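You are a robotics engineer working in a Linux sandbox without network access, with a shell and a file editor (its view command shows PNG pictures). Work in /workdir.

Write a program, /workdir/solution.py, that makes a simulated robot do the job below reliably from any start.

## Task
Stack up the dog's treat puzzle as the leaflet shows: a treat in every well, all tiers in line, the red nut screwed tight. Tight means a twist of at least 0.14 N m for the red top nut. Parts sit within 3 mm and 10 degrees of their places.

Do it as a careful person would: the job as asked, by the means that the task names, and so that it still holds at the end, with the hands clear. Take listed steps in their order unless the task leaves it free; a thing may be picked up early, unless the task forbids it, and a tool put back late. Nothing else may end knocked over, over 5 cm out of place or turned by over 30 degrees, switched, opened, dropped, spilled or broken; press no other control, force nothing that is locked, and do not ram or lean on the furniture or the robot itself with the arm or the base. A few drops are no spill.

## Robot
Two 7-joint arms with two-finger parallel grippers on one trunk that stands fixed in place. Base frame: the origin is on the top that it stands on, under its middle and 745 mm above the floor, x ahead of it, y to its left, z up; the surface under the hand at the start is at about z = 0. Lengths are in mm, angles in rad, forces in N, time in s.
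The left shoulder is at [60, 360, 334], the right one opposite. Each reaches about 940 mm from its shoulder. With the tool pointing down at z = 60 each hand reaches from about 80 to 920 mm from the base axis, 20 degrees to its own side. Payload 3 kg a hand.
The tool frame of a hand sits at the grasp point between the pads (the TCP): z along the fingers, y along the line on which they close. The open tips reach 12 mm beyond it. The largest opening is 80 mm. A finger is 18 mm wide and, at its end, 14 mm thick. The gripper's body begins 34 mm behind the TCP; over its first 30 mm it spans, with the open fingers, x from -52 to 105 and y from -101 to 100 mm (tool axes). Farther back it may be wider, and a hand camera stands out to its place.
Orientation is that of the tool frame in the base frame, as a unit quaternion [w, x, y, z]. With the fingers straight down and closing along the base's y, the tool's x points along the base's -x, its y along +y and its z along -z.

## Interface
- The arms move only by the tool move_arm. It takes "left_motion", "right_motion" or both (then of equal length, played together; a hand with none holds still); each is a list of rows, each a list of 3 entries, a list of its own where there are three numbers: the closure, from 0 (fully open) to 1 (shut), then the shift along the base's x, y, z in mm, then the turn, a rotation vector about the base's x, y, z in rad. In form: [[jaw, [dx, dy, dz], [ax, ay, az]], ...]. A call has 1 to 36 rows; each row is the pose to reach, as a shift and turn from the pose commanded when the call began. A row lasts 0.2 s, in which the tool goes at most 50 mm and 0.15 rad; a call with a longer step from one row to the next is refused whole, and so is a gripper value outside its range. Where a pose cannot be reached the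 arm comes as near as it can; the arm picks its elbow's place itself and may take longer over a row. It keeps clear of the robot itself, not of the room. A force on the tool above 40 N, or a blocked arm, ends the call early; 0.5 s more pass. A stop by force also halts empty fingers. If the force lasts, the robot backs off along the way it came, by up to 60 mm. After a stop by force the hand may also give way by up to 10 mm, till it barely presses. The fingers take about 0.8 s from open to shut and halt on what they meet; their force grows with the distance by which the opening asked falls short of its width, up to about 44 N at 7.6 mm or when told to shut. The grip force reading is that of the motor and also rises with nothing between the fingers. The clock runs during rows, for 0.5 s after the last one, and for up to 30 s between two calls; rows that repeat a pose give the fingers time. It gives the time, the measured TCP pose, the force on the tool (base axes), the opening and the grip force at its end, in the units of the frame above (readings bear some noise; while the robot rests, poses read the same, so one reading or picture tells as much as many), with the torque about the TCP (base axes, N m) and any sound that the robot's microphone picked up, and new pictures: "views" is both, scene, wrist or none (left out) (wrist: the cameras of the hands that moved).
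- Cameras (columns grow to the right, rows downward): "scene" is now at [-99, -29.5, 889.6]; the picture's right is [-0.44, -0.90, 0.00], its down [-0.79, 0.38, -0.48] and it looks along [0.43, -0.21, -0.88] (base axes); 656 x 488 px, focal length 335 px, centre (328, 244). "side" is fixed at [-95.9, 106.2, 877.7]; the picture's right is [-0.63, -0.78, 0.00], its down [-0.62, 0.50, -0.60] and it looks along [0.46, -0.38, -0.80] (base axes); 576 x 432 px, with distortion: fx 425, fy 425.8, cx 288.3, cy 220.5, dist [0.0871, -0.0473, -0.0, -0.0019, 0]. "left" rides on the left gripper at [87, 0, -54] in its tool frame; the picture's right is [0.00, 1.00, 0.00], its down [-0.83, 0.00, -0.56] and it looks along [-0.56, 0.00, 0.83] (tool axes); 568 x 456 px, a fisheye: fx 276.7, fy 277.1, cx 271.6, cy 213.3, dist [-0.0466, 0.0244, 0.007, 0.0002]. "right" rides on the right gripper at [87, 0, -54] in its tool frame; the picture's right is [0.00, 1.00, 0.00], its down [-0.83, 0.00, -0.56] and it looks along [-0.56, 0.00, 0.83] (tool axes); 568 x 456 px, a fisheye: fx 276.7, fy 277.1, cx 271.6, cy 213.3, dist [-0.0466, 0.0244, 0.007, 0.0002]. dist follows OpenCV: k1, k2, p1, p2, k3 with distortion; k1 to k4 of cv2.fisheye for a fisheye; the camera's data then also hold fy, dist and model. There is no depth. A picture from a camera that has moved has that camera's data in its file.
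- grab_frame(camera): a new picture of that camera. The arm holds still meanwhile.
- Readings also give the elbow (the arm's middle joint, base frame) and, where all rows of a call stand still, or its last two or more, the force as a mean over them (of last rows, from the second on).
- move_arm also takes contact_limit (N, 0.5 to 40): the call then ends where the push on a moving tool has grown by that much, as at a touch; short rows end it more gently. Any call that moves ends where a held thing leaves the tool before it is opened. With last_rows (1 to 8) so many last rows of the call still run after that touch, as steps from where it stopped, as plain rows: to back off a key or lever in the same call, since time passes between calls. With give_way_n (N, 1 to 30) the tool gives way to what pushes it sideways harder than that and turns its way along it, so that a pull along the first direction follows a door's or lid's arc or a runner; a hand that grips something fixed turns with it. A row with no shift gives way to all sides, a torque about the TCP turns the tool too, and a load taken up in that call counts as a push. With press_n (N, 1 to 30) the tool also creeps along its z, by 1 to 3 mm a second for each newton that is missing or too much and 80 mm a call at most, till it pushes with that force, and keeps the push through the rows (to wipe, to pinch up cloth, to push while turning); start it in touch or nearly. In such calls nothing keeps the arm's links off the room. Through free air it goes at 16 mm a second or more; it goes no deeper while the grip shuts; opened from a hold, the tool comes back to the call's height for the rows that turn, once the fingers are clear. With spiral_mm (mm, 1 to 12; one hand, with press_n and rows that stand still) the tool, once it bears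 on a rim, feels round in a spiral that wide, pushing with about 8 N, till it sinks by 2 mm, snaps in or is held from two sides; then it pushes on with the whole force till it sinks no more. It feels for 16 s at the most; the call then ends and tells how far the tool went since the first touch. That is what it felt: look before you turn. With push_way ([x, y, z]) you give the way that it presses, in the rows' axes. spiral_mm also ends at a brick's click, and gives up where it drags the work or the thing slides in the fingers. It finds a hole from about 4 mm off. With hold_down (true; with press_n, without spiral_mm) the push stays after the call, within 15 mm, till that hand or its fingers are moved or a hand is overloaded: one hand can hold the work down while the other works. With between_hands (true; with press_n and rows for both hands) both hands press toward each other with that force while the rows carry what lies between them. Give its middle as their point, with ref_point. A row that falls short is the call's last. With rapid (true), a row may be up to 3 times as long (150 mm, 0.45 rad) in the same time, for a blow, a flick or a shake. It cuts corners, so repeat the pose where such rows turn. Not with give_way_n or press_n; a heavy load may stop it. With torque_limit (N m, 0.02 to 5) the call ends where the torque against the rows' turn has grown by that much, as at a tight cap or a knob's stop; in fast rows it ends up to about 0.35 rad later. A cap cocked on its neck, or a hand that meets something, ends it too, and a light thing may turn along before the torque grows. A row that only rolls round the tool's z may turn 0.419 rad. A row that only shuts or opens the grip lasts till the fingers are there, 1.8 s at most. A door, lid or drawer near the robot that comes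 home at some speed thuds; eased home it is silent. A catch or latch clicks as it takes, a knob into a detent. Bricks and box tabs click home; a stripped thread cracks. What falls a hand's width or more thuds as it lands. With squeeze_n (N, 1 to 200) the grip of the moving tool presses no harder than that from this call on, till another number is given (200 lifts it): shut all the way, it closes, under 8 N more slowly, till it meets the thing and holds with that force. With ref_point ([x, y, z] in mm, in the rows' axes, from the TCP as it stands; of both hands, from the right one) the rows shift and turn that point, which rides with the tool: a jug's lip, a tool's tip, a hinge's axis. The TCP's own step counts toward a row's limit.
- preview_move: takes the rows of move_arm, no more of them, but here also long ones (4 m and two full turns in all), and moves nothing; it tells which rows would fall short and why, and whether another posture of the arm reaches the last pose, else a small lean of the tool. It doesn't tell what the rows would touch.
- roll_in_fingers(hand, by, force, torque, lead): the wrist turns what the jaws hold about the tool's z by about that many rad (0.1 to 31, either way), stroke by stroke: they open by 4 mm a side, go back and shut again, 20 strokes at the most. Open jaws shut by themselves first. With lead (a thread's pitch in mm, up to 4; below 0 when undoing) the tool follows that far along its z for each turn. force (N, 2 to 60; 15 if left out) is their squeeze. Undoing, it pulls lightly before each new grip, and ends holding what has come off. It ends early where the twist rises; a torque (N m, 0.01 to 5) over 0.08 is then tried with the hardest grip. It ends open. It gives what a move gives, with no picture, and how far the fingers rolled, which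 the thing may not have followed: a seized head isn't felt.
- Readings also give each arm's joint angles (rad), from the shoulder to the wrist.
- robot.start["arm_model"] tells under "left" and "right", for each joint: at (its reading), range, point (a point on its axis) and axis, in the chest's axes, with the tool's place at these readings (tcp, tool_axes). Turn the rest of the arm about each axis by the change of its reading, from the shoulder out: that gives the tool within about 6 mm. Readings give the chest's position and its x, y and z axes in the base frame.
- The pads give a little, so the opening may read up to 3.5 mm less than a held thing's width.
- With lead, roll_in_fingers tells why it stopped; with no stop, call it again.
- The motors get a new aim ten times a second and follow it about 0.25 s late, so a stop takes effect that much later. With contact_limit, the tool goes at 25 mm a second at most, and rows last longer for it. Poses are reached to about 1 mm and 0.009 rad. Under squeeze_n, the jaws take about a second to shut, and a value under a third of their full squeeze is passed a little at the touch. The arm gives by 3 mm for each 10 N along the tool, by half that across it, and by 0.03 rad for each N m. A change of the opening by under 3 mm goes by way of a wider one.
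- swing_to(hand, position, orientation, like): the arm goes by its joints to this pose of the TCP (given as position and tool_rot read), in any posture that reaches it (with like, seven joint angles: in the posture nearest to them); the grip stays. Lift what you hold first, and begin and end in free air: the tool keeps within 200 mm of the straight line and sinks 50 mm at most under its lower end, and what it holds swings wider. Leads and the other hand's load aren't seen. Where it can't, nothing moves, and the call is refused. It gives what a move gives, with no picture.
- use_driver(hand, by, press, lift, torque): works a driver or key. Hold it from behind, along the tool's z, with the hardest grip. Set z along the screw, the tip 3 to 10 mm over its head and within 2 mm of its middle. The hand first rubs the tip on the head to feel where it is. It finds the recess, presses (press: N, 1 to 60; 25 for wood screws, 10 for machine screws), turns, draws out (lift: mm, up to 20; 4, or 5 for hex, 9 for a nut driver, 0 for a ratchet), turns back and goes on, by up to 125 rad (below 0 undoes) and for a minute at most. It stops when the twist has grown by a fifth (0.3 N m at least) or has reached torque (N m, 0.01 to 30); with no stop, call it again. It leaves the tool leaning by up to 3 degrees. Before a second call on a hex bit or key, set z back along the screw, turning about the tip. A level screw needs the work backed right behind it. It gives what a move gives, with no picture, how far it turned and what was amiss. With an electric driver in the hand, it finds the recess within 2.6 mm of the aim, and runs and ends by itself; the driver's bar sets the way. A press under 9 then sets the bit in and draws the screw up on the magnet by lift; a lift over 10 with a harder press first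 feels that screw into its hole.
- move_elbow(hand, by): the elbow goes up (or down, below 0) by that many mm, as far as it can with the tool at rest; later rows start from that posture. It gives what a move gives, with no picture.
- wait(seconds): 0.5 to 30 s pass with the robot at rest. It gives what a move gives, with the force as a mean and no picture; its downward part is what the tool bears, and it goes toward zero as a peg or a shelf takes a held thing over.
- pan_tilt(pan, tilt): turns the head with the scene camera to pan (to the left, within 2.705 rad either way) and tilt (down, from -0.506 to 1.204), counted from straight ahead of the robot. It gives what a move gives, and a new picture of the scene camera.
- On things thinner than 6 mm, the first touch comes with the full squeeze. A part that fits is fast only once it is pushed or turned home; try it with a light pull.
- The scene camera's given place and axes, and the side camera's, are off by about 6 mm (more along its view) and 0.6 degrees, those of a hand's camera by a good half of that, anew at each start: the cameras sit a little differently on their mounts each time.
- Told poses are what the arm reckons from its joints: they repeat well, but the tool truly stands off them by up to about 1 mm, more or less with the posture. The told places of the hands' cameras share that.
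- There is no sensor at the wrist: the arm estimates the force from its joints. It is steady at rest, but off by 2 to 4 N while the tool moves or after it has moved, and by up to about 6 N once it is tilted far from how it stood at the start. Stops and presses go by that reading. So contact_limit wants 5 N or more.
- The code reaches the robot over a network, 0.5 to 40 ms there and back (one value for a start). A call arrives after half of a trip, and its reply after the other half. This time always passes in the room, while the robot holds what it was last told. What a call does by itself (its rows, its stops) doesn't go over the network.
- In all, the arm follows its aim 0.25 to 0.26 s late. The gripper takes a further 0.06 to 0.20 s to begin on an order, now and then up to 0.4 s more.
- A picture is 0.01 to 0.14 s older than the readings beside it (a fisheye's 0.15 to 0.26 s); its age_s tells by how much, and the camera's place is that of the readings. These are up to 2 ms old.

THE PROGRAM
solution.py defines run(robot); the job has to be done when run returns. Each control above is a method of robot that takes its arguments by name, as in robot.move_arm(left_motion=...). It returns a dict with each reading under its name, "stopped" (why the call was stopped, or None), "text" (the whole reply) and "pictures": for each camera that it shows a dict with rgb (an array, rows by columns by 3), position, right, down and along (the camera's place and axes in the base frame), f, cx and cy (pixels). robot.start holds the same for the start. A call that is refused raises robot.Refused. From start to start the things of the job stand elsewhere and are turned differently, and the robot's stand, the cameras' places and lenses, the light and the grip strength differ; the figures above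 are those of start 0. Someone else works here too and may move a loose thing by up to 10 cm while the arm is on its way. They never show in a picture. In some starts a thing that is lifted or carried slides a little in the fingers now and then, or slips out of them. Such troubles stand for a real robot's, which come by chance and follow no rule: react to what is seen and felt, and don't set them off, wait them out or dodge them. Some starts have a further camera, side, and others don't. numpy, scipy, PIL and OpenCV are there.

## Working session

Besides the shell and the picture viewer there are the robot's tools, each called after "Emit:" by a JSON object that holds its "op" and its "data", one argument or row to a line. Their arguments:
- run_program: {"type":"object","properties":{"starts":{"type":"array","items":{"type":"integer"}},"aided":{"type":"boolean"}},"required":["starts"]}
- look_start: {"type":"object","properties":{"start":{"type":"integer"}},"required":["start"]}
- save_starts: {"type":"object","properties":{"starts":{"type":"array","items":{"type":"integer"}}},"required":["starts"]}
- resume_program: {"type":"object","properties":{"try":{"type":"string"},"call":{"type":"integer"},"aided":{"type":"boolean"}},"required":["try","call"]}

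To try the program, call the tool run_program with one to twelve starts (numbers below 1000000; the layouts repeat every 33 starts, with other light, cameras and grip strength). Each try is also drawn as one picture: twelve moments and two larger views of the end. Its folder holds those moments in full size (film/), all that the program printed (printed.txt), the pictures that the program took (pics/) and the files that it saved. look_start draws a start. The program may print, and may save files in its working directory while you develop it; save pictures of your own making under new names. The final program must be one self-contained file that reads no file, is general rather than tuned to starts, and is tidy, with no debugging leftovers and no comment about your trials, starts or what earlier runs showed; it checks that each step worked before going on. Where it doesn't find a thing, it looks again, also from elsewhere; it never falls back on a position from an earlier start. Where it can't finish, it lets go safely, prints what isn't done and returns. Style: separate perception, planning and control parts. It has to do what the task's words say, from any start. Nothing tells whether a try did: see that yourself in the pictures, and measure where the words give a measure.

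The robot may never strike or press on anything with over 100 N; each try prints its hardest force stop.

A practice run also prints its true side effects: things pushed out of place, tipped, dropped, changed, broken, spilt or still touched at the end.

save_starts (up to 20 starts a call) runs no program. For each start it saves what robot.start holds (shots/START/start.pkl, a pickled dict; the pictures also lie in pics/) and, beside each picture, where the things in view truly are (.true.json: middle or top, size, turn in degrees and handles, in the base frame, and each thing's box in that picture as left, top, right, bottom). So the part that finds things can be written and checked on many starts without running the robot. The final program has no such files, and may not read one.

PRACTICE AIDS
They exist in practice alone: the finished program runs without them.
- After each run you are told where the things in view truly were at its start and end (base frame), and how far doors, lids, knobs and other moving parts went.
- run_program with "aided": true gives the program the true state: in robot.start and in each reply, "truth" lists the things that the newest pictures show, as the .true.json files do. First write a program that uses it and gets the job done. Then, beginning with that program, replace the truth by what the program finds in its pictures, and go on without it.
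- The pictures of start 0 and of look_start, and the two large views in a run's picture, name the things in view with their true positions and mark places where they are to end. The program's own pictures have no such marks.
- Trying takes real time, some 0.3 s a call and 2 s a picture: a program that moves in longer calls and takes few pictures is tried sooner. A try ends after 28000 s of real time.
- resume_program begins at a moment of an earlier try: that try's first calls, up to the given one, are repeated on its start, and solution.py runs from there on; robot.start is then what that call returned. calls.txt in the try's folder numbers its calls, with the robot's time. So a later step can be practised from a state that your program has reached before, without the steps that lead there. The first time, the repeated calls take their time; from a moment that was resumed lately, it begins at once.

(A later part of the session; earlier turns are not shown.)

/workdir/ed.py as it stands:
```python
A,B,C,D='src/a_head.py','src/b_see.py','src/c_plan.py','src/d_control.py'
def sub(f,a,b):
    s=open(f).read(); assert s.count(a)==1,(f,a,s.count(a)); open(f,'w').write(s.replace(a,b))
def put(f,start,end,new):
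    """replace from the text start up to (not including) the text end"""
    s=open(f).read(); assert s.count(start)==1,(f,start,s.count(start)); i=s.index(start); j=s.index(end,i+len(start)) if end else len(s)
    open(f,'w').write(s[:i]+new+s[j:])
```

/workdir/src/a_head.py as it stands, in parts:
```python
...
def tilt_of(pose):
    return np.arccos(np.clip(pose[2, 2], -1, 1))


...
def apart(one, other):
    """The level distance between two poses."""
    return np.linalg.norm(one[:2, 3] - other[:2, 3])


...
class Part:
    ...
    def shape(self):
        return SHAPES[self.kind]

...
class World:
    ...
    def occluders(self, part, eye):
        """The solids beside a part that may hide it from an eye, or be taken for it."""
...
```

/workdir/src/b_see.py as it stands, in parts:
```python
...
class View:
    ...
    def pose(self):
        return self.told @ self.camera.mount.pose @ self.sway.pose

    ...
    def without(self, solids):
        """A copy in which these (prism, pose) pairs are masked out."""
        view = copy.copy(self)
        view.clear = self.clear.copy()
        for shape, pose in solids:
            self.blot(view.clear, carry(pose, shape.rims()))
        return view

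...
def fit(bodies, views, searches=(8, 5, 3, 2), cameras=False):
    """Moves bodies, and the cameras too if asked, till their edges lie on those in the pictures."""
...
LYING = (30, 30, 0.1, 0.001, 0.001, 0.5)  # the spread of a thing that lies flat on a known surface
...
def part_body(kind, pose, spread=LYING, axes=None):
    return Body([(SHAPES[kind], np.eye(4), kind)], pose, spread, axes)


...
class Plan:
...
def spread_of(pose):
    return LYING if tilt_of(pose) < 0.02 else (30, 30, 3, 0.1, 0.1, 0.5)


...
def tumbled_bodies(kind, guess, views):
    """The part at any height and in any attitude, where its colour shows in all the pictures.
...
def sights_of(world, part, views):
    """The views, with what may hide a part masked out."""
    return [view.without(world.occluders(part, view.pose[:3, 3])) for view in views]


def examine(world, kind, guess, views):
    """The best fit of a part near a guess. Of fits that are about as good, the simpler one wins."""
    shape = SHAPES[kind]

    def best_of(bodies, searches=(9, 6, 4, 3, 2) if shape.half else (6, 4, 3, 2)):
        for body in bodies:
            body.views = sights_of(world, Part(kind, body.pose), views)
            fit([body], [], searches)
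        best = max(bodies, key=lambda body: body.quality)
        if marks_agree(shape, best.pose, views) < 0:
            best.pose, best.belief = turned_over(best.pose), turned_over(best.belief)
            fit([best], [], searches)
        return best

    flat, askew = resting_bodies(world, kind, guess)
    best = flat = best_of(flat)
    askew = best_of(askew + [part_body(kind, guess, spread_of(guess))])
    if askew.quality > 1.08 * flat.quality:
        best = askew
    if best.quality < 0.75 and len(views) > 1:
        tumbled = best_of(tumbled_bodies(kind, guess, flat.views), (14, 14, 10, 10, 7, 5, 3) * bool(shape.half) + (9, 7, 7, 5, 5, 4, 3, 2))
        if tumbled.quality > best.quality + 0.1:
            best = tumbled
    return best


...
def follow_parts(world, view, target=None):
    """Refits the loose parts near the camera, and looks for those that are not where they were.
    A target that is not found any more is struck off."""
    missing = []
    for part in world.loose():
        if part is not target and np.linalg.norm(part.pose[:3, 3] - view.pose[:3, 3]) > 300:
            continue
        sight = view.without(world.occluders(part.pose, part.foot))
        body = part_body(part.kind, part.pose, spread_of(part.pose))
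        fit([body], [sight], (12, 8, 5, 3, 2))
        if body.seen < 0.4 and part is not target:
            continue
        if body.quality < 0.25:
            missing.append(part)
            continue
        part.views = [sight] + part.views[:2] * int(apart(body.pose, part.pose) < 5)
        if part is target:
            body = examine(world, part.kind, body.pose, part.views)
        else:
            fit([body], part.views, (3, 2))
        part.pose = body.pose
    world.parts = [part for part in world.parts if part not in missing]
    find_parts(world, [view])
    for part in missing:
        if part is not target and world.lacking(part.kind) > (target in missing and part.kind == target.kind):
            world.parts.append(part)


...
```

```bash
cd /workdir && sed -n 1,290p src/d_control.py
```

```text
# ======================================================================================
# Control
# ======================================================================================

class Setback(Exception):
    """A step went wrong in a way that another try may mend."""


class DeadEnd(Exception):
    """The job cannot be taken any further."""


class Hands:
    """The robot's controls and readings, in terms of poses."""
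    ROW_TIME = 0.2

    def __init__(self, robot):
        self.robot, self.readings = robot, dict(robot.start)
        self.cameras = {name: Camera() for name in ("scene", *HANDS)}
        self.jaws = dict.fromkeys(HANDS, 0.0)

    def call(self, control, **arguments):
        reply = getattr(self.robot, control)(**arguments)
        self.readings.update(reply)
        return reply

    def tool(self, hand):
        w, x, y, z = self.readings[f"{hand}_tool_rot"]
        return frame(Rotation.from_quat((x, y, z, w)).as_matrix(), self.readings[f"{hand}_position"])

    def posture(self, hand):
        return np.array(self.readings[f"{hand}_joint angles"])

    def opening(self, hand):
        return self.readings[f"{hand}_opening"]

    def play(self, hand, steps, **options):
        """Plays rows of (shift, turn). Returns whether they ran to their end."""
        rows = [[self.jaws[hand], list(map(float, way)), list(map(float, turning))] for way, turning in steps]
        return not self.call("move_arm", **{f"{hand}_motion": rows}, **options)["stopped"]

    def move(self, hand, goal, speed=120.0, **options):
        """Goes straight to a pose. Returns whether it got there."""
        start = self.tool(hand)
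        way, turning = (goal - start)[:3, 3], turn_between(start, goal)
        count = int(min(max(np.linalg.norm(way) / (speed * self.ROW_TIME), np.linalg.norm(turning) / 0.12), 35)) + 1
        self.play(hand, [(way * k / count, turning * k / count) for k in range(1, count + 1)], **options)
        return np.linalg.norm((goal - self.tool(hand))[:3, 3]) < 3.5

    def stand(self, hand, rows=1, **options):
        return self.play(hand, [(np.zeros(3), np.zeros(3))] * rows, **options)

    def open(self, hand, opening):
        self.jaws[hand] = float(max(0.0, 1 - opening / FULL_OPENING))
        self.stand(hand)

    def shut(self, hand, squeeze):
        self.jaws[hand] = 1.0
        self.stand(hand, 2, squeeze_n=squeeze)

    def swing(self, hand, tool, posture):
        x, y, z, w = Rotation.from_matrix(tool[:3, :3]).as_quat().tolist()
        reply = self.call("swing_to", hand=hand, position=tool[:3, 3].tolist(), orientation=[w, x, y, z],
                          like=posture.tolist())
        return not reply["stopped"]

    def picture(self, hand):
        self.call("wait", seconds=0.5)
        picture = self.call("grab_frame", camera=hand)["pictures"][hand]
        return View(picture, self.cameras[hand], self.tool(hand), self.opening(hand))

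    def head_pictures(self):
        """The head camera's first picture, then others from a sweep of the head."""
        yield View(self.robot.start["pictures"]["scene"], self.cameras["scene"])
        for pan, tilt in ((-0.5, 1.0), (0.0, 1.0), (-1.0, 1.0), (0.5, 1.0), (1.0, 1.0)):
            yield View(self.call("pan_tilt", pan=pan, tilt=tilt)["pictures"]["scene"], self.cameras["scene"])


class Job:
    """Works through the leaflet, and checks each step before the next."""
    TRIES, MENDS = 30, 4
    TOUCH = 9.0  # N
    TIGHT = 0.22  # N m
    CENTRED, IN_LINE, DOWN = 2.2, np.radians(5), 4.5
    OVERVIEWS = {"right": ((230, -20), (110, -170), (40, 0)), "left": ((-40, -120), (-10, 20), (-230, -20))}

    def __init__(self, robot):
        self.hands, self.setbacks = Hands(robot), (Setback, robot.Refused)
        self.world = self.planner = None
        self.busy = "left"
        self.steps, self.flaws = leaflet_steps(), []
        self.placed = None  # the load that was let go at its seat and is yet to be checked
        self.lost = None  # the part that is not where it was, and is yet to be looked for
        self.mends, self.tight = 0, False

    def work(self):
        self.survey()
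        while self.steps:
            self.placed, self.mends = None, 0
            self.planner.banned.clear()
            self.persist(self.advance, self.steps[0])
            self.steps.pop(0)

    def persist(self, action, *arguments):
        """Repeats an action till it tells that it is done."""
        for _ in range(self.TRIES):
            try:
                if action(*arguments):
                    return
            except self.setbacks as setback:
                print(f"Trying again: {setback}")
        raise DeadEnd("no try succeeded")

    def advance(self, step):
        """Makes one move toward a step. Returns whether the step is done."""
        load = self.world.load
        if self.placed:
            return self.check_treat(step) if step.kind == "treat" else self.check_on_post(step)
        if load is None:
            self.fetch(step)
        elif load.part.kind == step.kind and load.square:
            self.seat(step)
        else:
            self.lay_down(step)
        return False

    def finish(self):
        """Lays down what is still held, takes the hands away, and tells what is left to do."""
        try:
            if self.planner:
                self.persist(self.clear_away)
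        except DeadEnd:
            print("The hands could not be taken away.")
        undone = self.flaws + [f"the {TITLES[step.kind]} is not in its place" for step in self.steps]
        print("Not done: " + "; ".join(undone) if undone else "The puzzle is stacked and its nut is tight.")

    def clear_away(self):
        if self.world.load:
            self.lay_down()
            return False
        for hand in (self.busy, other_hand(self.busy)):
            self.park(hand)
        return True

    # ---- getting about ----

    def park(self, hand):
        if np.abs(self.hands.posture(hand) - PARKED[hand]).max() > 0.25:
            self.swing(hand, PARKED[hand])

    def travel(self, hand, posture):
        self.park(other_hand(hand))
        self.busy = hand
        self.swing(hand, posture)

    def swing(self, hand, goal):
        hands, arm = self.hands, self.planner.arms[hand]
        load = self.world.load if self.world.load and self.world.load.hand == hand else None
        boxes = hand_boxes(hands.opening(hand))
        if load:
            boxes = np.vstack([boxes, load_boxes(load.part.shape, load.in_hand)])
        refused = []
        for _ in range(4):
            route = self.planner.route(hand, hands.posture(hand), goal, boxes, hands.posture(other_hand(hand)), refused)
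            if route is None:
                break
            try:
                for swinging, posture in route:
                    tool = arm.chain(posture)[0]
                    arrived = hands.swing(hand, tool, posture) if swinging else hands.move(hand, tool, speed=180)
                    if load:
                        self.check_hold()
                    if not arrived:
                        break
                else:
                    return
                break
            except hands.robot.Refused:
                refused.append((hands.posture(hand), posture))
        self.planner.banned.append((hand, arm.chain(goal)[0]))
        raise Setback(f"the {hand} arm finds no way to its goal")

    # ---- looking ----

    def look_at(self, hand, point, distance, sides, pitches=(34, 17, 0)):
        """A picture of a point from another side than those used so far; a list of one view or none."""
        for _ in range(3):
            reach = self.planner.viewpoint(hand, point, distance, sides, pitches)
            if reach is None:
                break
            try:
                self.travel(hand, reach.posture)
            except Setback:
                continue
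            sides.append(yaw_of(reach.poses[0]) + np.pi)
            return [self.hands.picture(hand)]
        return []

    def survey(self):
        for head_view in self.hands.head_pictures():
            world = find_stage(head_view)
            if world is None:
                continue
            self.world, self.planner = world, Planner(self.hands.robot.start, world)
            views = []
            for hand, spots in self.OVERVIEWS.items():
                sides = []
                for x, y in spots:
                    views += self.look_at(hand, carry(world.board, (x, y, 0)), 310, sides)
                sides = []
                for _ in range(2):
                    views += self.look_at(hand, world.base[:3, 3] + UP * BOSS_TOP, 215, sides, (0,))
            if settle_stage(world, views):
                find_parts(world, views)
                return
        raise DeadEnd("the board with the puzzle's base was not found")

    def search(self, kind, near):
        """Looks over the table, outward from a pose. Returns whether one more part of a kind turned up."""
        world, lacking = self.world, self.world.lacking(kind)
        spots = [world.board @ shift(x, y) for x in (-300, -100, 100, 300) for y in (-170, 60)]
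        spots = [at_height(near, BOARD.height)] + sorted(spots, key=lambda spot: apart(spot, near))
        sides, views = deque(maxlen=2), deque(maxlen=4)
        for spot in spots * 2:
            for hand in (self.busy, other_hand(self.busy)):
                found = self.look_at(hand, spot[:3, 3], 260, sides)
                if found:
                    views += found
                    follow_parts(world, found[0])
                    find_parts(world, views)
                    break
            if world.lacking(kind) < lacking:
                return True
        return False

    def sights(self, seat):
        """Ever more pictures of a place on the stack: from where the hand is, then from other sides."""
        views, sides = [], [yaw_of(self.hands.tool(self.busy)) + np.pi]
        for _ in range(3):
            new = self.look_at(self.busy, seat[:3, 3], 170, sides, (0, 17)) if views else [self.hands.picture(self.busy)]
            views += [view.without(self.world.post()) for view in new]
            yield views

    def look_with_load(self):
        """Refits the load from a new picture, which is returned with the load masked out."""
        load = self.world.load
        view = self.hands.picture(load.hand)
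        self.check_hold()
        follow_load(load, view)
        return view.without([(load.part.shape, view.tool @ load.in_hand)])

    # ---- picking ----

    def fetch(self, step):
        """Takes up a part for a step, or does what has to be done before that."""
        world, planner, lost, self.lost = self.world, self.planner, self.lost, None
        if lost and world.lacking(lost.kind):
            self.search(lost.kind, lost.pose)
        if not world.loose(step.kind) and not self.search(step.kind, world.base):
            raise DeadEnd(f"no {TITLES[step.kind]} is to be seen")
        parts = world.loose(step.kind)
        pick = planner.pick(step, self.busy)
        if pick is None:
            for part in parts:
                stroke = planner.drag(part, self.busy)
                if stroke:
                    self.drag(part, stroke)
                    return
            pick = planner.clearing_pick(parts, self.busy)
        if pick is None:
            self.strike_off(parts[0])
            planner.banned.clear()
            self.mends += 1
            raise (DeadEnd if self.mends > self.MENDS else Setback)(f"the {TITLES[step.kind]} cannot be gripped")
        self.take(pick)

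    def strike_off(self, part):
        """Forgets where a part is, so that it will be looked for."""
        if part in self.world.parts:
            self.world.parts.remove(part)
        self.placed, self.lost = None, part

    def take(self, pick):
        """Grips a part and lifts it, unless a close look calls for another plan."""
        hands, world, part, grip, hand = self.hands, self.world, pick.part, pick.grip, pick.reach.hand
        self.travel(hand, pick.reach.posture)
        hands.open(hand, grip.opening)
        views, lacking = [], world.lacking(part.kind)
```

```bash
cd /workdir && sed -n 290,550p src/d_control.py; cat devlog.py; cat exp2.py
```

```text
        views, lacking = [], world.lacking(part.kind)
        for distance, options in ((24.0, {}), (0.0, {"contact_limit": self.TOUCH})):
            before, top, view = part.pose, pick.reach.poses[0], hands.picture(hand)
            follow_parts(world, view, part)
            views.append(view.without(world.occluders(part.pose, part.foot)))
            pinpoint(part, views)
            if part not in world.parts or not self.planner.adjust(pick, before):
                hands.move(hand, top)
                if world.lacking(part.kind) > lacking:
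                    self.planner.banned.append((hand, grip.tool))
                    self.strike_off(part)
                return
            if not hands.move(hand, grip.off(distance), **options):
                hands.move(hand, top)
                self.planner.banned.append((hand, grip.tool))
                raise Setback(f"the hand could not get down to the {TITLES[part.kind]}")
        in_hand = grip.in_hand.copy()
        in_hand[[0, 2], 3] = (inverse(hands.tool(hand)) @ part.pose)[[0, 2], 3]
        self.grip(Load(hand, part, in_hand, pick.to_seat))
        hands.move(hand, pick.reach.poses[0])
        self.check_hold()

    def grip(self, load):
        self.hands.shut(load.hand, HANDLING[load.part.shape].squeeze)
        self.world.parts.remove(load.part)
        self.world.load, self.placed, load.part.seated, load.part.views = load, None, False, []

    def check_hold(self):
        """A load that has slipped out over its seat is looked for there first."""
        hands, load = self.hands, self.world.load
        if abs(hands.opening(load.hand) + 1 - 2 * load.part.shape.radius) < 4:
            return
        load.square = False
        hands.call("wait", seconds=1.5)
        if hands.opening(load.hand) > 9:
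            return
        load.part.pose, self.world.load = hands.tool(load.hand) @ load.in_hand, None
        hands.open(load.hand, 30)
        step = self.steps[0]
        if load.part.kind == step.kind and apart(load.part.pose, self.world.seat(step)) < 25:
            self.note_placed(load, step)
        else:
            self.strike_off(load.part)
        raise Setback(f"the {TITLES[load.part.kind]} is not between the fingers")

    def stroke(self, stroke, force, look):
        """Draws the fingertips along with a light push, once a look has told how to shift the touch.
        Returns whether they felt something under them."""
        hands, hand = self.hands, stroke.reach.hand
        self.travel(hand, stroke.reach.posture)
        hands.open(hand, stroke.opening)
        touch = look(hands.picture(hand)) @ stroke.reach.poses[-1]
        hands.move(hand, raised(touch, 5))
        hands.move(hand, raised(touch, -6), speed=8, contact_limit=5)
        felt = hands.tool(hand)[2, 3] > touch[2, 3] - 4
        if felt:
            push = {"press_n": force, "push_way": [0, 0, -1]}
            hands.stand(hand, 4, **push)
            hands.move(hand, shift(*stroke.way) @ hands.tool(hand), speed=5 + np.linalg.norm(stroke.way) / 3, **push)
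        hands.move(hand, raised(hands.tool(hand), HOVER))
        return felt

    def drag(self, part, stroke):
        """Draws a part out of a place where it cannot be gripped."""
        def look(view):
            before = part.pose
            follow_parts(self.world, view, part)
            if part not in self.world.parts or apart(before, part.pose) > 10:
                raise Setback(f"the {TITLES[part.kind]} is not where it was")
            return shift(*(part.pose - before)[:3, 3])

        self.stroke(stroke, 8 if part.shape.half else 4, look)
        part.pose, part.views = shift(*stroke.way) @ part.pose, []
        follow_parts(self.world, self.hands.picture(stroke.reach.hand), part)

    # ---- laying down ----

    def let_go(self):
        load, self.world.load = self.world.load, None
        self.hands.open(load.hand, 2 * load.part.shape.radius + 10)
        return load

    def lay_down(self, step=None):
        """Puts the load on a free spot of the board, from which a step can be done if one is given."""
        hands, load, hand, part = self.hands, self.world.load, self.world.load.hand, self.world.load.part
        self.look_with_load()
        reach = step and step.kind == part.kind and self.planner.laying(hand, part, load.in_hand, step)
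        reach = reach or self.planner.laying(hand, part, load.in_hand)
        if reach is None:
            self.planner.banned.clear()
            raise Setback(f"there is no room to lay down the {TITLES[part.kind]}")
        self.travel(hand, reach.posture)
        follow_parts(self.world, self.look_with_load())
        if not self.planner.still_free(reach, load):
            return
        hands.move(hand, raised(reach.poses[-1], 12))
        hands.move(hand, reach.poses[-1], contact_limit=6)
        self.check_hold()
        held = hands.tool(hand) @ self.let_go().in_hand
        part.pose = level(*held[:2, 3], BOARD.height + part.shape.height / 2, yaw_of(held))
        self.world.parts.append(part)
        hands.move(hand, reach.poses[0])

    # ---- placing ----

    def way_to_seat(self, load, step, near=None):
        reach = self.planner.placing(load.hand, load.part, step, load.in_hand, near) if load.square else None
        if reach is None:
            load.square = False
            raise Setback(f"the {TITLES[step.kind]} needs another grip")
        return reach

    def note_placed(self, load, step):
        load.part.pose, load.part.seated, load.square = self.world.seat(step), True, True
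        self.world.parts.append(load.part)
        self.placed = load

    def seat(self, step):
        """Brings the load to its place on the stack."""
        hands, world, load, hand = self.hands, self.world, self.world.load, self.world.load.hand
        reach = self.way_to_seat(load, step)
        self.travel(hand, self.planner.lookout(reach, load.part) if load.part.shape.half else reach.posture)
        before, view = world.base, self.look_with_load()
        if not follow_stack(world, [view]):
            self.planner.banned.append((hand, reach.poses[0]))
            raise Setback("the stack is not to be seen")
        if apart(before, world.base) > 15:
            return
        top, tool = self.way_to_seat(load, step, near=reach.poses[0]).poses
        if load.part.shape is TREAT:
            self.fill_well(step, tool, view)
            return
        hands.move(hand, top)
        self.check_hold()
        self.put_on_post(step, top, tool)

    def fill_well(self, step, tool, view):
        hands, world, load, hand = self.hands, self.world, self.world.load, self.world.load.hand
        hands.move(hand, raised(tool, 16))
        well = fit_well([view.without(world.post()) for view in (view, self.look_with_load())], world.seat(step))
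        tool = self.way_to_seat(load, step, near=tool).poses[-1]
        tool = shift(*(well - tool @ load.in_hand)[:2, 3]) @ tool
        hands.move(hand, raised(tool, 10))
        inside = hands.move(hand, tool, contact_limit=7)
        self.check_hold()
        if inside:
            self.note_placed(self.let_go(), step)
        hands.move(hand, raised(tool, HOVER))
        if not inside:
            load.square = False
            raise Setback("the treat did not go into its well")

    def put_on_post(self, step, top, tool):
        hands, load, hand = self.hands, self.world.load, self.world.load.hand
        try:
            (self.screw_on if load.part.shape is NUT else self.slide_down)(hand, tool)
            self.note_placed(self.let_go(), step)
        finally:
            hands.move(hand, at_height(hands.tool(hand), max(top[2, 3] + 20, tool[2, 3] + 70)))

    def slide_down(self, hand, tool):
        """Slides a tier or the cover down the post, feeling for the hole where it catches."""
        hands = self.hands
        for _ in range(4):
            hands.move(hand, at_height(hands.tool(hand), tool[2, 3] - 1.5), contact_limit=14)
            self.check_hold()
            if hands.tool(hand)[2, 3] < tool[2, 3] + 2.5:
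                return
            hands.stand(hand, 3, press_n=8, spiral_mm=5)
        self.world.load.square = False
        raise Setback(f"the {TITLES[self.world.load.part.kind]} did not slide down the post")

    def screw_on(self, hand, tool):
        """Sets the nut on the stud and turns it till the twist has twice risen to its mark."""
        hands = self.hands
        hands.move(hand, at_height(hands.tool(hand), tool[2, 3]), contact_limit=7)
        hands.stand(hand, 3, press_n=6, spiral_mm=4)
        self.check_hold()
        stops = 0
        for _ in range(12):
            reply = hands.call("roll_in_fingers", hand=hand, by=6.0, force=15, torque=self.TIGHT, lead=NUT_PITCH)
            rose = "torque" in (reply["stopped"] or "")
            stops = stops + 1 if rose and (not stops or reply["fingers rolled"] < 1.5) else int(rose)
            self.tight = stops == 2
            if self.tight or reply["stopped"] and not rose:
                return
            hands.move(hand, at_height(hands.tool(hand), tool[2, 3] + 1))

    # ---- checking ----

    def may_mend(self, flaw):
        """Whether a flaw is worth another try. If not, it is noted, and the job goes on."""
        self.mends += 1
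        if self.mends > self.MENDS:
            self.flaws.append(flaw)
        return self.mends <= self.MENDS

    def check_treat(self, step):
        """Whether the treat lies flat in the middle of its well. If not, makes a move to mend that."""
        world, part = self.world, self.placed.part
        for views in self.sights(part.pose):
            follow_stack(world, views)
            well = fit_well(views, world.seat(step))
            found = fit_treat_in_well(views, well)
            if found is not None and (apart(found, well) < 0.8 * self.CENTRED or len(views) > 1):
                break
        if found is not None and apart(found, well) < self.CENTRED:
            return True
        if found is None:
            body = examine(world, "treat", well, views)
            if body.quality > 0.4 and tilt_of(body.pose) > 1:
                part.pose, part.views, part.seated, self.placed = body.pose, views, False, None
                raise Setback("the treat stands on its side in the well")
        if not self.may_mend("a treat does not lie flat in the middle of its well"):
            return True
        stroke = self.planner.nudge(well, well if found is None else found, self.busy)
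        felt = stroke is None or self.stroke(stroke, 4, lambda view: fit_well([view], well) @ inverse(well))
        if not felt and found is None:
            self.strike_off(part)
            raise Setback("the treat is not in its well")
        return False

    def check_on_post(self, step):
        """Whether a slab or the nut sits as it should. If not, makes a move to mend that."""
        hands, world, load, part, seat = self.hands, self.world, self.placed, self.placed.part, self.world.seat(step)
        for views in self.sights(seat):
            found = fit_on_post(part.kind, views, seat)
            if found is not None:
                fast = abs(turn_between(seat, found)[2]) < self.IN_LINE if part.shape.half else self.tight
                if fast and found[2, 3] < seat[2, 3] + self.DOWN:
                    part.pose = at_height(found, seat[2, 3])
                    return True
        if found is None:
            self.strike_off(part)
            raise Setback(f"the {TITLES[part.kind]} is not on the post")
        if not self.may_mend(f"the {TITLES[part.kind]} does not sit as it should"):
            return True
        reach = self.way_to_seat(load, step)
        top, tool = reach.poses
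        amiss = found @ inverse(seat)
        self.travel(load.hand, reach.posture)
        hands.open(load.hand, 2 * part.shape.radius + 20)
        hands.move(load.hand, amiss @ top)
        if not hands.move(load.hand, amiss @ tool, contact_limit=self.TOUCH):
            hands.move(load.hand, amiss @ top)
            raise Setback(f"the hand could not get down to the {TITLES[part.kind]}")
        self.grip(load)
        hands.move(load.hand, at_height(tool, hands.tool(load.hand)[2, 3]))
        self.put_on_post(step, top, tool)
        return False


def run(robot):
    job = Job(robot)
    try:
        job.work()
    except (DeadEnd, *job.setbacks) as trouble:
        print(f"Giving up: {trouble}")
    job.finish()


# ---- development only ----
import pickle as _pickle, time as _time, traceback as _tb
_REPLAY=None; _SEEN=[]; _EXP=None
class _Logged:
    """Logs the calls; the first ones may be played back from an earlier log."""
    def __init__(s,robot,replay=None):
        s._r=robot; s.Refused=robot.Refused; s.replay=replay or []; s.start=replay[0][2] if replay else robot.start
        s.log=[('start',{},s.start)]; s.truth=s.start.get('truth'); s.clock=0
    def __getattr__(s,name):
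        def call(**k):
            if len(s.log)<len(s.replay):
                n,k0,o=s.replay[len(s.log)]
                if n!=name: raise SystemExit(f'replay differs at {len(s.log)}: log has {n}, program calls {name}')
                s.log.append((n,k0,o))
                if isinstance(o,tuple): raise s.Refused(o[1])
            else:
                try: o=getattr(s._r,name)(**k)
                except s.Refused as e:
                    s.log.append((name,k,('refused',str(e)))); print(f'   !{len(s.log)-1} refused',name,str(e)[:160]); raise
                s.log+=_slim([(name,k,o)])
                if o.get('stopped') and not any(x in str(o['stopped']) for x in ('as much as was asked','it sank','rose to the')): print(f'   !{len(s.log)-1}',name,str(o['stopped'])[:110])
            if o.get('truth'): s.truth=o['truth']
            s.clock=o.get('clock',s.clock)
            return o
        return call
_TRACE=[]; _SHORT=[]
def _say(short,*long):
    _TRACE.append(' '.join(map(str,long))); _SHORT.append(short)
    if _LOUD: print(*long)
_LOUD=False
def _trace(r):
    f=lambda v:'['+' '.join(f'{x:.1f}' for x in v)+']'
    def wrap_(name,after):
        g=getattr(Job,name)
        def h(self,*a,**k):
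            o=g(self,*a,**k); after(self,o,*a); return o
        setattr(Job,name,h)
    def took(j,o,pick):
        _say(not j.world.load and 'p' or not pick.to_seat and 'r' or '',f'{len(r.log)-1} t{r.clock:.0f} take {pick.part.kind} {j.busy[0]} {f(pick.part.pose[:3,3])} tilt {np.degrees(tilt_of(pick.part.pose)):.0f}','' if j.world.load else 'REPLAN','' if pick.to_seat else 'RELAY')
    def seated(j,o,step):
        e=''
        if r.truth:
            T=[t for t in r.truth if step.kind in t['name'].split()]; B=[t for t in r.truth if t['name']=='puzzle base']
            if T and B:
                s=j.world.seat(step)[:3,3]; t=min(T,key=lambda t:np.linalg.norm(t['centre']-s)); b=B[0]
                d=carry(inverse(level(*b['centre'][:2],10,np.radians(b['yaw']))),t['centre']); d[0]-=step.x*np.sign(d[0]*step.x); d[2]-=step.z
                e=f"true off {f(d)} tilt {t['tilt']}"+(f" yaw {wrap(t['yaw']-b['yaw'],180):.0f}" if SHAPES[step.kind].half else '')
        _say((f'{np.hypot(*d[:2]):.1f}' if e else step.kind[0])+'.' if o else 'MEND',f'{len(r.log)-1} t{r.clock:.0f}   check {step.kind} {o} {_SEEN.pop() if _SEEN else ""} {e}'); _SEEN.clear()
    wrap_("take",took); wrap_('check_treat',seated); wrap_('check_on_post',seated)
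    wrap_('drag',lambda j,o,part,st:print(f'{len(r.log)-1} t{r.clock:.0f} dragged {part.kind} by {f(st.way)} now {f(part.pose[:3,3])}'))
    G=globals(); g1,g2=G['fit_treat_in_well'],G['fit_on_post']
    def h1(views,seat):
        o=g1(views,seat); _SEEN.append(f'{len(views)}v '+('none' if o is None else f((inverse(seat)@o)[:2,3]))); return o
    def h2(kind,views,seat):
        o=g2(kind,views,seat); _SEEN.append(f'{len(views)}v '+('none' if o is None else f([*(inverse(seat)@o)[:3,3],np.degrees(turn_between(seat,o)[2])]))); return o
    G['fit_treat_in_well'],G['fit_on_post']=h1,h2
    wrap_('survey',lambda j,o:_say(f'S{len(j.world.parts)}',f'{len(r.log)-1} t{r.clock:.0f} survey',len(j.world.parts),'parts; mounts',*[f(j.hands.cameras[h].mount.pose[:3,3]) for h in HANDS]))
def _slim(log):
    return [(n,k,{**o,'text':o.get('text') if n!='wait' else '','pictures':{c:{**p,'rgb':None} for c,p in (o.get('pictures') or {}).items()}} if isinstance(o,dict) else o) for n,k,o in log]
def _load(run):
    import glob,json
    L=_pickle.load(open(f'/workdir/runs/{run}/log.pkl','rb')); F={}
    dirs=[run]+L[0][1].get('before',[])
    for d in dirs:
        for f in sorted(glob.glob(f'/workdir/runs/{d}/pics/*.json')):
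            if 'true' in f: continue
            j=json.load(open(f)); F.setdefault((f.split('_')[-1][:-5],tuple(j['position']),tuple(j['along']),j.get('age_s')),f[:-4]+'png')
    for n,k,o in L:
        if isinstance(o,dict):
            for c,p in o['pictures'].items():
                f=F.get((c,tuple(p['position']),tuple(p['along']),p.get('age_s'))) or f'/workdir/runs/{dirs[-1]}/pics/000_{c}.png'
                p['rgb']=cv2.imread(f)[...,::-1].copy(); p['file']=f
    return L
_run=run
def run(robot,replay=None):
    if _REPLAY: replay=_load(_REPLAY[0])[:_REPLAY[1]+1]
    r=_Logged(robot,replay); t=_time.time(); _trace(r)
    if _EXP: _EXP(r)
    if _REPLAY: r.log[0][1]['before']=[_REPLAY[0]]+replay[0][1].get('before',[])
    try: _run(r)
    finally:
        if type(robot).__name__!='Off': _pickle.dump(_slim(r.log),open('log.pkl','wb'))
        if type(robot).__name__!='Off': open('trace.txt','w').write('\n'.join(_TRACE)+'\n')
        print(*filter(None,_SHORT))
        import resource; print('MB',resource.getrusage(0).ru_maxrss//1024,'real',round(_time.time()-t),'s; cpu',round(_time.process_time()),'calls',len(r.log))

def _EXP(r):
    key=round(r.start['right_position'][0]); G=globals()
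    which=_KEYS[key]; print('experiment',which)
    S=leaflet_steps(); I=Job.__init__; dice=np.random.default_rng(key)
    f=lambda v:'['+' '.join(f'{x:.0f}' for x in v)+']'
    def steps(l):
        def init(s,robot): I(s,robot); s.steps=l
        Job.__init__=init
    def truth(name):
        return [(x['centre'],x['tilt'],x['yaw']) for x in r.truth if name in x['name']][:1]
    def slip(j):
        h=j.world.load.hand; j.hands.open(h,j.hands.opening(h)+12); j.hands.stand(h,3); j.hands.shut(h,20); print('   (slip injected)',len(r.log)); j.check_hold()
    def tumble(j,pitch,roll,height):
        load=j.world.load; h=load.hand; P=j.planner
        spot=P.laying(h,load.part,load.in_hand).poses[-1]@load.in_hand
        boxes=np.vstack([hand_boxes(70),load_boxes(load.part.shape,load.in_hand)]); ob=P.obstacles(h,swinging=True)
        for up in (0,20,40,70):
            c=[(0,frame(tool_axes(y,np.radians(pitch))@turn((np.radians(roll),0,0)),(*spot[:2,3],height+up))) for y in YAWS]
            re=cheapest(c,lambda t:P.reach(h,[t],boxes,ob,least=8))
            if re: break
        top=raised(re.poses[0],70); j.travel(h,P.arms[h].nearest(top,re.posture)); j.hands.move(h,re.poses[0],contact_limit=8)
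        j.hands.open(h,80); j.hands.stand(h,5); j.hands.move(h,top); j.world.load=None
        load.part.pose=spot; return spot
    if which.startswith('only'):
        steps([Step(which[5:],0.0,S[2].z)])
    if which=='drop':
        steps(S[:2]); n=[]; F=Job.fill_well
        def fill(s,step,tool,view):
            k=len(s.steps)
            if k not in n:
                n.append(k); s.hands.move(s.busy,shift(*{2:(9,5,12),1:(0,16,30)}[k])@tool); slip(s)
            F(s,step,tool,view)
        Job.fill_well=fill
    if which=='middrop':
        steps([S[2],S[5],S[8],S[11],S[12]]); n=[]; F=Job.seat
        def seat(s,step):
            if step.kind not in n:
                n.append(step.kind); h=s.world.load.hand; re=s.way_to_seat(s.world.load,step); a=s.hands.tool(h); b=re.poses[0]
                s.travel(h,re.posture); d=unit((a-b)[:3,3]*(1,1,0))*dice.uniform(35,100)
                s.hands.move(h,shift(*d)@b); slip(s)
            F(s,step)
        Job.seat=seat
    if which.startswith('tumble'):
        def work(j):
            j.survey()
            for kind,pitch,roll,height in {'tumble1':[('red',85,0,75),('red',85,0,75),('red',85,0,75),('red',85,0,75)],
                    'tumble2':[('teal',125,0,100),('orange',0,70,110),('yellow',125,0,100),('purple',0,75,110)]}[which]:
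                try:
                    for _ in range(5):
                        if not j.world.loose(kind): j.search(kind,j.world.base)
                        if not j.world.loose(kind): break
                        j.take(j.planner.any_pick(j.world.loose(kind)[0],j.busy))
                        if j.world.load: break
                    if not j.world.load: print('no',kind); continue
                    part=j.world.load.part; spot=tumble(j,pitch,roll,height); sides=[]; a=len(r.log); V=[]
                    for d in (240,200,170): V+=j.look_at(j.busy,spot[:3,3],d,sides)
                    find_parts(j.world,V); print(kind,a,len(r.log),truth(kind),[(f(p.pose[:3,3]),f(p.pose[:3,2]*100)) for p in j.world.loose(kind)])
                except (Setback,AttributeError) as e: print('!!',kind,e)
            j.steps=[]
        Job.work=work
_KEYS={}
_KEYS={472: 'only purple', 312: 'only orange', 390: 'only orange', 331: 'drop', 370: 'tumble1', 372: 'tumble2', 427: 'middrop', 373: 'middrop'}
```

```bash
cd /workdir && cat t_drop.py smp.py cur.py; cat pall.sh; sed -n 1,80p plantest.py; cat t_survey.py; cat rp.py; nproc; free -g
```

```text
from smp import *
import time
sel=sys.argv[2:] ; mode=sys.argv[1]; bad=0; R={}
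for s in samples():
    if not s['truth'] or sel and not any(x in s['id'] for x in sel): continue
    w=world_of(s); V=[mk(d) for d in s['views']]; V={'all':V,'one':V[:1],'two':V[:2],'three':V[1:] or V}[mode]; kind=s['kind']; t=s['truth']; t0=time.time()
    # the earlier drops, as they were found
    for p in w.parts:
        k=(s['id'][:-3],p.kind)
        if k in R and p.kind!='treat': p.pose=R[k]
    n=len(w.parts); Q=[]; E=m.examine
    def ex(*a):
        b=E(*a); Q.append(b); return b
    m.examine=ex; m.find_parts(w,V,(kind,)); m.examine=E
    if len(w.parts)==n: print(s['id'],'NOT FOUND',t['tilt'],[round(b.quality,2) for b in Q]); bad+=1; continue
    p=w.parts[-1]; R[(s['id'][:-3],kind)]=p.pose; q=max(b.quality for b in Q); e=p.pose[:3,3]-t['centre']; tilt=np.degrees(m.tilt_of(p.pose))
    dt=tilt-t['tilt'] if kind!='treat' else min(tilt,180-tilt)-min(t['tilt'],180-t['tilt'])
    ok=np.abs(e).max()<3.5 and abs(dt)<(6 if p.shape.half else 12); bad+=not ok
    if not ok or sel: print(s['id'],'ok ' if ok else 'BAD',len(V),f(e),f"tilt {tilt:.0f}/{t['tilt']} q {q:.2f} {time.time()-t0:.1f}s")
if mode=='all' and not sel: pickle.dump(R,open('v/found.pkl','wb'))
print('bad',bad)
from cur import *
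import cv2
def samples():
    out=[]
    for fn in sorted(glob.glob('runs/024_*/samples.pkl')):
        for k,s in enumerate(pickle.load(open(fn,'rb'))):
            s['id']=fn.split('/')[1][9:]+s['kind'][:3]; out.append(s)
    return out
def world_of(s):
    w=m.World(s['board'],s['base'],s['leaflet']); w.parts=[m.Part(*p) for p in s['parts']]; return w
def crop(v,c,half=110,zoom=1.3,img=None):
    u=v.project(np.array([c],float))[0].round().astype(int).clip(0,500)
    im=np.pad(v.rgb if img is None else img,((300,300),(300,300),(0,0)))[u[1]+300-half:u[1]+300+half,u[0]+300-half:u[0]+300+half,::-1]
    return cv2.resize(np.ascontiguousarray(im),None,fx=zoom,fy=zoom)
import sys,types,pickle,glob,numpy as np
from mont import mont
np.set_printoptions(precision=1,suppress=True,linewidth=220)
m=types.ModuleType('sol'); sys.modules['sol']=m
exec(compile(''.join(open(f).read() for f in ('src/a_head.py','src/b_see.py','src/c_plan.py','src/d_control.py','devsee.py')),'sol','exec'),m.__dict__)
def mk(d,fresh=False):
    v=m.View.__new__(m.View); v.__dict__.update(d); v.camera=m.Camera(); v.camera.mount.pose=d['mount']; v.layers={}; v.sway=m.Unknown(np.eye(4),(1,)*6)
    if fresh: v.mask_hand()
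    return v
f=lambda v:'['+' '.join(f'{x:4.1f}' for x in v)+']'
export OMP_NUM_THREADS=1; timeout 560 python3 plantest.py 'range(0,33,2)' $1 > p0.txt 2>&1 & timeout 560 python3 plantest.py 'range(1,33,2)' $1 > p1.txt 2>&1; wait; cat p0.txt p1.txt | grep -E 'DRAG|NO|LOOP|CLEAR|^  |Error|missing' | sed 's/\[relay [^>]*> [lr] [^]]*\]/r/g'
import sys,time,numpy as np
for f in ('src/a_head.py','src/c_plan.py','devworld.py','dbgplan.py'): exec(compile(open(f).read(),f,'exec'))
from tools_truth import truth,start
np.set_printoptions(precision=0,suppress=True,linewidth=200)
def desc(r): 
    T=r.poses[-1]; return f"{r.hand[0]} p{np.degrees(np.arcsin(T[2,0])):.0f} r{np.degrees(np.arcsin(T[2,1])):.0f} c{r.cost:.1f}"
def simulate(s,w,verbose):
    t0=time.time(); P=Planner(start(s),w); busy='left'; out=[]; q={h:PARKED[h] for h in HANDS}
    def go(r,boxes,tag):
        rt=P.route(r.hand,q[r.hand],r.posture,boxes)
        if rt is None: out.append(f'NOROUTE-{tag}{P.arms[r.hand].chain(q[r.hand])[0][:3,3]}{P.arms[r.hand].chain(r.posture)[0][:3,3]}')
        q[r.hand]=r.posture
    for step in leaflet_steps():
        for k in range(5):
            if not w.loose(step.kind): out.append('missing'); break
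            pk=P.pick(step,busy)
            if pk is None:
                part=w.loose(step.kind)[0]; t=time.time(); d=P.drag(part,busy)
                if d: out.append(f'[DRAG {step.kind} {part.pose[:2,3]} {desc(d.reach)} {d.way} {time.time()-t:.0f}s]'); part.pose=shift(*d.way)@part.pose; continue
            pk=pk or P.clearing_pick(w.loose(step.kind),busy)
            if pk is None and verbose: why_pick(P,w.loose(step.kind)[0])
            if pk is None: out.append(f'NOPICK {step.kind} {[p.pose[:3,3] for p in w.loose(step.kind)]}'); w.parts.remove(w.loose(step.kind)[0]); break
            h=pk.reach.hand; part=pk.part
            if h!=busy: go(Reach(busy,[],PARKED[busy],0),hand_boxes(50),'park')
            busy=h; go(pk.reach,hand_boxes(pk.grip.opening),'pick'); w.parts.remove(part)
            G=pk.grip.in_hand; bx=np.vstack([hand_boxes(2*part.shape.radius),load_boxes(part.shape,G)])
            if pk.to_seat:
                pl=P.placing(h,part,step,G); go(pl,bx,'place')
                if pk.cost>5: out.append(f'[{step.kind} {part.pose[:2,3]} {desc(pk.reach)} o{pk.grip.opening:.0f} x{G[0,3]:.0f}]')
                part.pose=w.seat(step); part.seated=True; w.parts.append(part); break
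            la=P.laying(h,part,G,step if part.kind==step.kind else None)
            H=la and la.poses[-1]@G
            if la is None or pk.cost>9.5 or part.kind!=step.kind: out.append(f'[{"relay" if part.kind==step.kind else "CLEAR"} {part.kind} {part.pose[:2,3]} t{np.degrees(tilt_of(part.pose)):.0f} {desc(pk.reach)} o{pk.grip.opening:.0f} > {desc(la) if la else "NOLAY"}]')
            else: out.append('R')
            if la is None: break
            go(la,bx,'lay'); part.pose=level(H[0,3],H[1,3],10+part.shape.height/2,yaw_of(H)) if tilt_of(H)<.9 else H; w.parts.append(part)
        else: out.append('LOOP')
    print(s,f'{time.time()-t0:.0f}s',' '.join(out),flush=True)
if __name__=='__main__':
    for s in eval(sys.argv[1]): simulate(s,truth_world(truth(s)),len(sys.argv)>2)
import sys,time,numpy as np,glob,pickle
for f in ('src/a_head.py','src/b_see.py','devworld.py','devsee.py'): exec(compile(open(f).read(),f,'exec'))
np.set_printoptions(precision=1,suppress=True,linewidth=200)
def survey(run):
    L=load(run); cams={c:Camera() for c in ('scene','left','right')}
    w=find_stage(View(L[0][2]['pictures']['scene'],cams['scene']))
    E=[e for e in pics(L) if e['cam']!='scene']; O=[e for e in E if e['pic']['position'][2]>240]; V=[mkview(e,cams) for e in O]
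    ok=settle_stage(w,V); find_parts(w,V); return L,cams,w,E,O,V,ok
if __name__=='__main__':
  runs=sorted(glob.glob('runs/01[34]_*'))
  for run in eval('runs'+sys.argv[1]):
    t=time.time(); L,cams,w,E,O,V,ok=survey(run[5:])
    from tools_truth import truth; T=truth_world(truth(int(run.split('start')[1])%33))
    e=lambda a,b:f"{(a-b)[:2,3]} {np.degrees(wrap(yaw_of(a)-yaw_of(b),np.pi)):.1f}"
    print(run[9:],len(V),ok,'board',e(w.board,T.board),'base',e(w.base,T.base),'leaf',e(w.leaflet,T.leaflet),'mounts',cams['left'].mount.pose[:3,3],cams['right'].mount.pose[:3,3],f'{time.time()-t:.0f}s')
    out=[]
    for p in T.parts:
        c=[q for q in w.parts if q.kind==p.kind and apart(q.pose,p.pose)<15]
        if not c: out.append(f'MISS-{p.kind}{p.pose[:2,3]}'); continue
        q=c[0]; w.parts.remove(q); a,b=np.degrees([tilt_of(p.pose),min(tilt_of(q.pose),np.pi-tilt_of(q.pose))])
        out.append(f"{p.kind[:3]} {np.linalg.norm((p.pose-q.pose)[:3,3]):.1f}"+(f" t{a:.0f}>{b:.0f}" if max(a,b)>1 else ''))
    print('   ',', '.join(out),*[f'EXTRA-{q.kind}{q.pose[:2,3]}' for q in w.parts],flush=True)
"""Offline replay: from rp import *; hooks; play(run, upto)"""
import sys,pickle,numpy as np,glob
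from mont import mont
np.set_printoptions(precision=1,suppress=True,linewidth=220)
def boot(run,own=True):
    """own: the code that made the run; else the present one"""
    src=open(f'runs/{run}/solution.py').read() if own else ''.join(open(f).read() for f in ('src/a_head.py','src/b_see.py','src/c_plan.py','src/d_control.py','devlog.py'))
    G={'__name__':'sol'}; import types; m=types.ModuleType('sol'); sys.modules['sol']=m; G=m.__dict__
    exec(compile(src,'sol','exec'),G); G['_REPLAY']=None
    for f in ('devworld.py','devsee.py'): exec(compile(open(f).read(),f,'exec'),G)
    G['LOG']=m._load(run); return m
class Off:
    offline=1
    class Refused(Exception): pass
    def __getattr__(s,n):
        def f(**k): raise SystemExit('end of log')
        return f
def hook(m,name,after,cls=None):
    o=cls or m; g=getattr(o,name)
    def h(*a,**k):
        r=g(*a,**k); after(r,*a); return r
    setattr(o,name,h)
def play(m,upto=None,quiet=True):
    if quiet:
        m.print=lambda *a,**k:None
    I=m.Job.__init__
    def init(s,robot): I(s,robot); m.JOB=s; m.R=robot
    m.Job.__init__=init
    try: m.run(Off(),m.LOG[:upto])
    except SystemExit as e: print('--',e)
2
               total        used        free      shared  buff/cache   available
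Mem:               3           0           3           0           0           3
Swap:              0           0           0
```

```bash
cd /workdir && cat > e.py <<'EOF'
from ed import *
put(B,'        sight = view.without(world.occluders(part.pose, part.foot))','    world.parts = [part for part in world.parts if part not in missing]','''        body = part_body(part.kind, part.pose, spread_of(part.pose))
        fit([body], sights_of(world, part, [view]), (12, 8, 5, 3, 2))
        if body.seen < 0.4 and part is not target:
            continue
        if body.quality < 0.25:
            missing.append(part)
            continue
        part.views = [view] + part.views[-3:] * int(apart(body.pose, part.pose) < 5)
        if part is target:
            body = examine(world, part.kind, body.pose, part.views)
        else:
            fit([body], sights_of(world, part, part.views), (3, 2))
        part.pose = body.pose
''')
sub(B,'return LYING if tilt_of(pose) < 0.02 else','return LYING if np.hypot(*pose[:2, 2]) < 0.02 else')
sub(B,'''        tumbled = best_of(tumbled_bodies(kind, guess, flat.views), (14, 14, 10, 10, 7, 5, 3) * bool(shape.half) + (9, 7, 7, 5, 5, 4, 3, 2))
        if tumbled.quality > best.quality + 0.1:
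''','''        searches = (14, 14, 10, 10, 7, 5, 3) * bool(shape.half) + (9, 7, 7, 5, 5, 4, 3, 2)
        tumbled = best_of(tumbled_bodies(kind, guess, flat.views), searches)
        if tumbled.quality > best.quality + (0.1 if shape.half else 0.2):
''')
sub(D,'views.append(view.without(world.occluders(part.pose, part.foot)))','views += sights_of(world, part, [view])')
EOF
python3 e.py && export OMP_NUM_THREADS=1 && (timeout 500 python3 t_drop.py all > p0.txt 2>&1 & timeout 500 python3 t_drop.py three > p1.txt 2>&1; wait; cat p0.txt p1.txt)
```

```text
0tre BAD 4 [-100.5 -94.0 -40.1] tilt 90/0 q 0.49 4.8s
12red BAD 4 [ 0.5 -1.2  1.8] tilt 41/0 q 0.72 5.5s
12tea BAD 4 [ 0.4  0.2  0.8] tilt 165/172 q 0.67 2.8s
16tre NOT FOUND 90 [np.float64(0.28)]
20tre BAD 4 [-108.5 -79.9 -9.8] tilt 38/20 q 0.73 2.7s
9pur BAD 4 [ 0.2 -1.7  0.3] tilt 153/165 q 0.71 2.6s
bad 6
0tre BAD 3 [-101.0 -93.9 -40.1] tilt 90/0 q 0.47 3.6s
12red BAD 3 [ 0.5 -0.9  0.8] tilt 44/0 q 0.68 3.8s
12tea BAD 3 [ 0.4  1.1  0.7] tilt 147/172 q 0.81 2.0s
12pur NOT FOUND 1 []
16tre NOT FOUND 90 [np.float64(0.3)]
20tre BAD 3 [ 1.0 -1.4 -1.1] tilt 90/20 q 0.56 1.6s
23red BAD 3 [-0.4 -0.0  1.1] tilt 42/1 q 0.56 2.4s
9pur BAD 3 [ 0.1 -1.8 -0.6] tilt 152/165 q 0.71 1.9s
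bad 8
```

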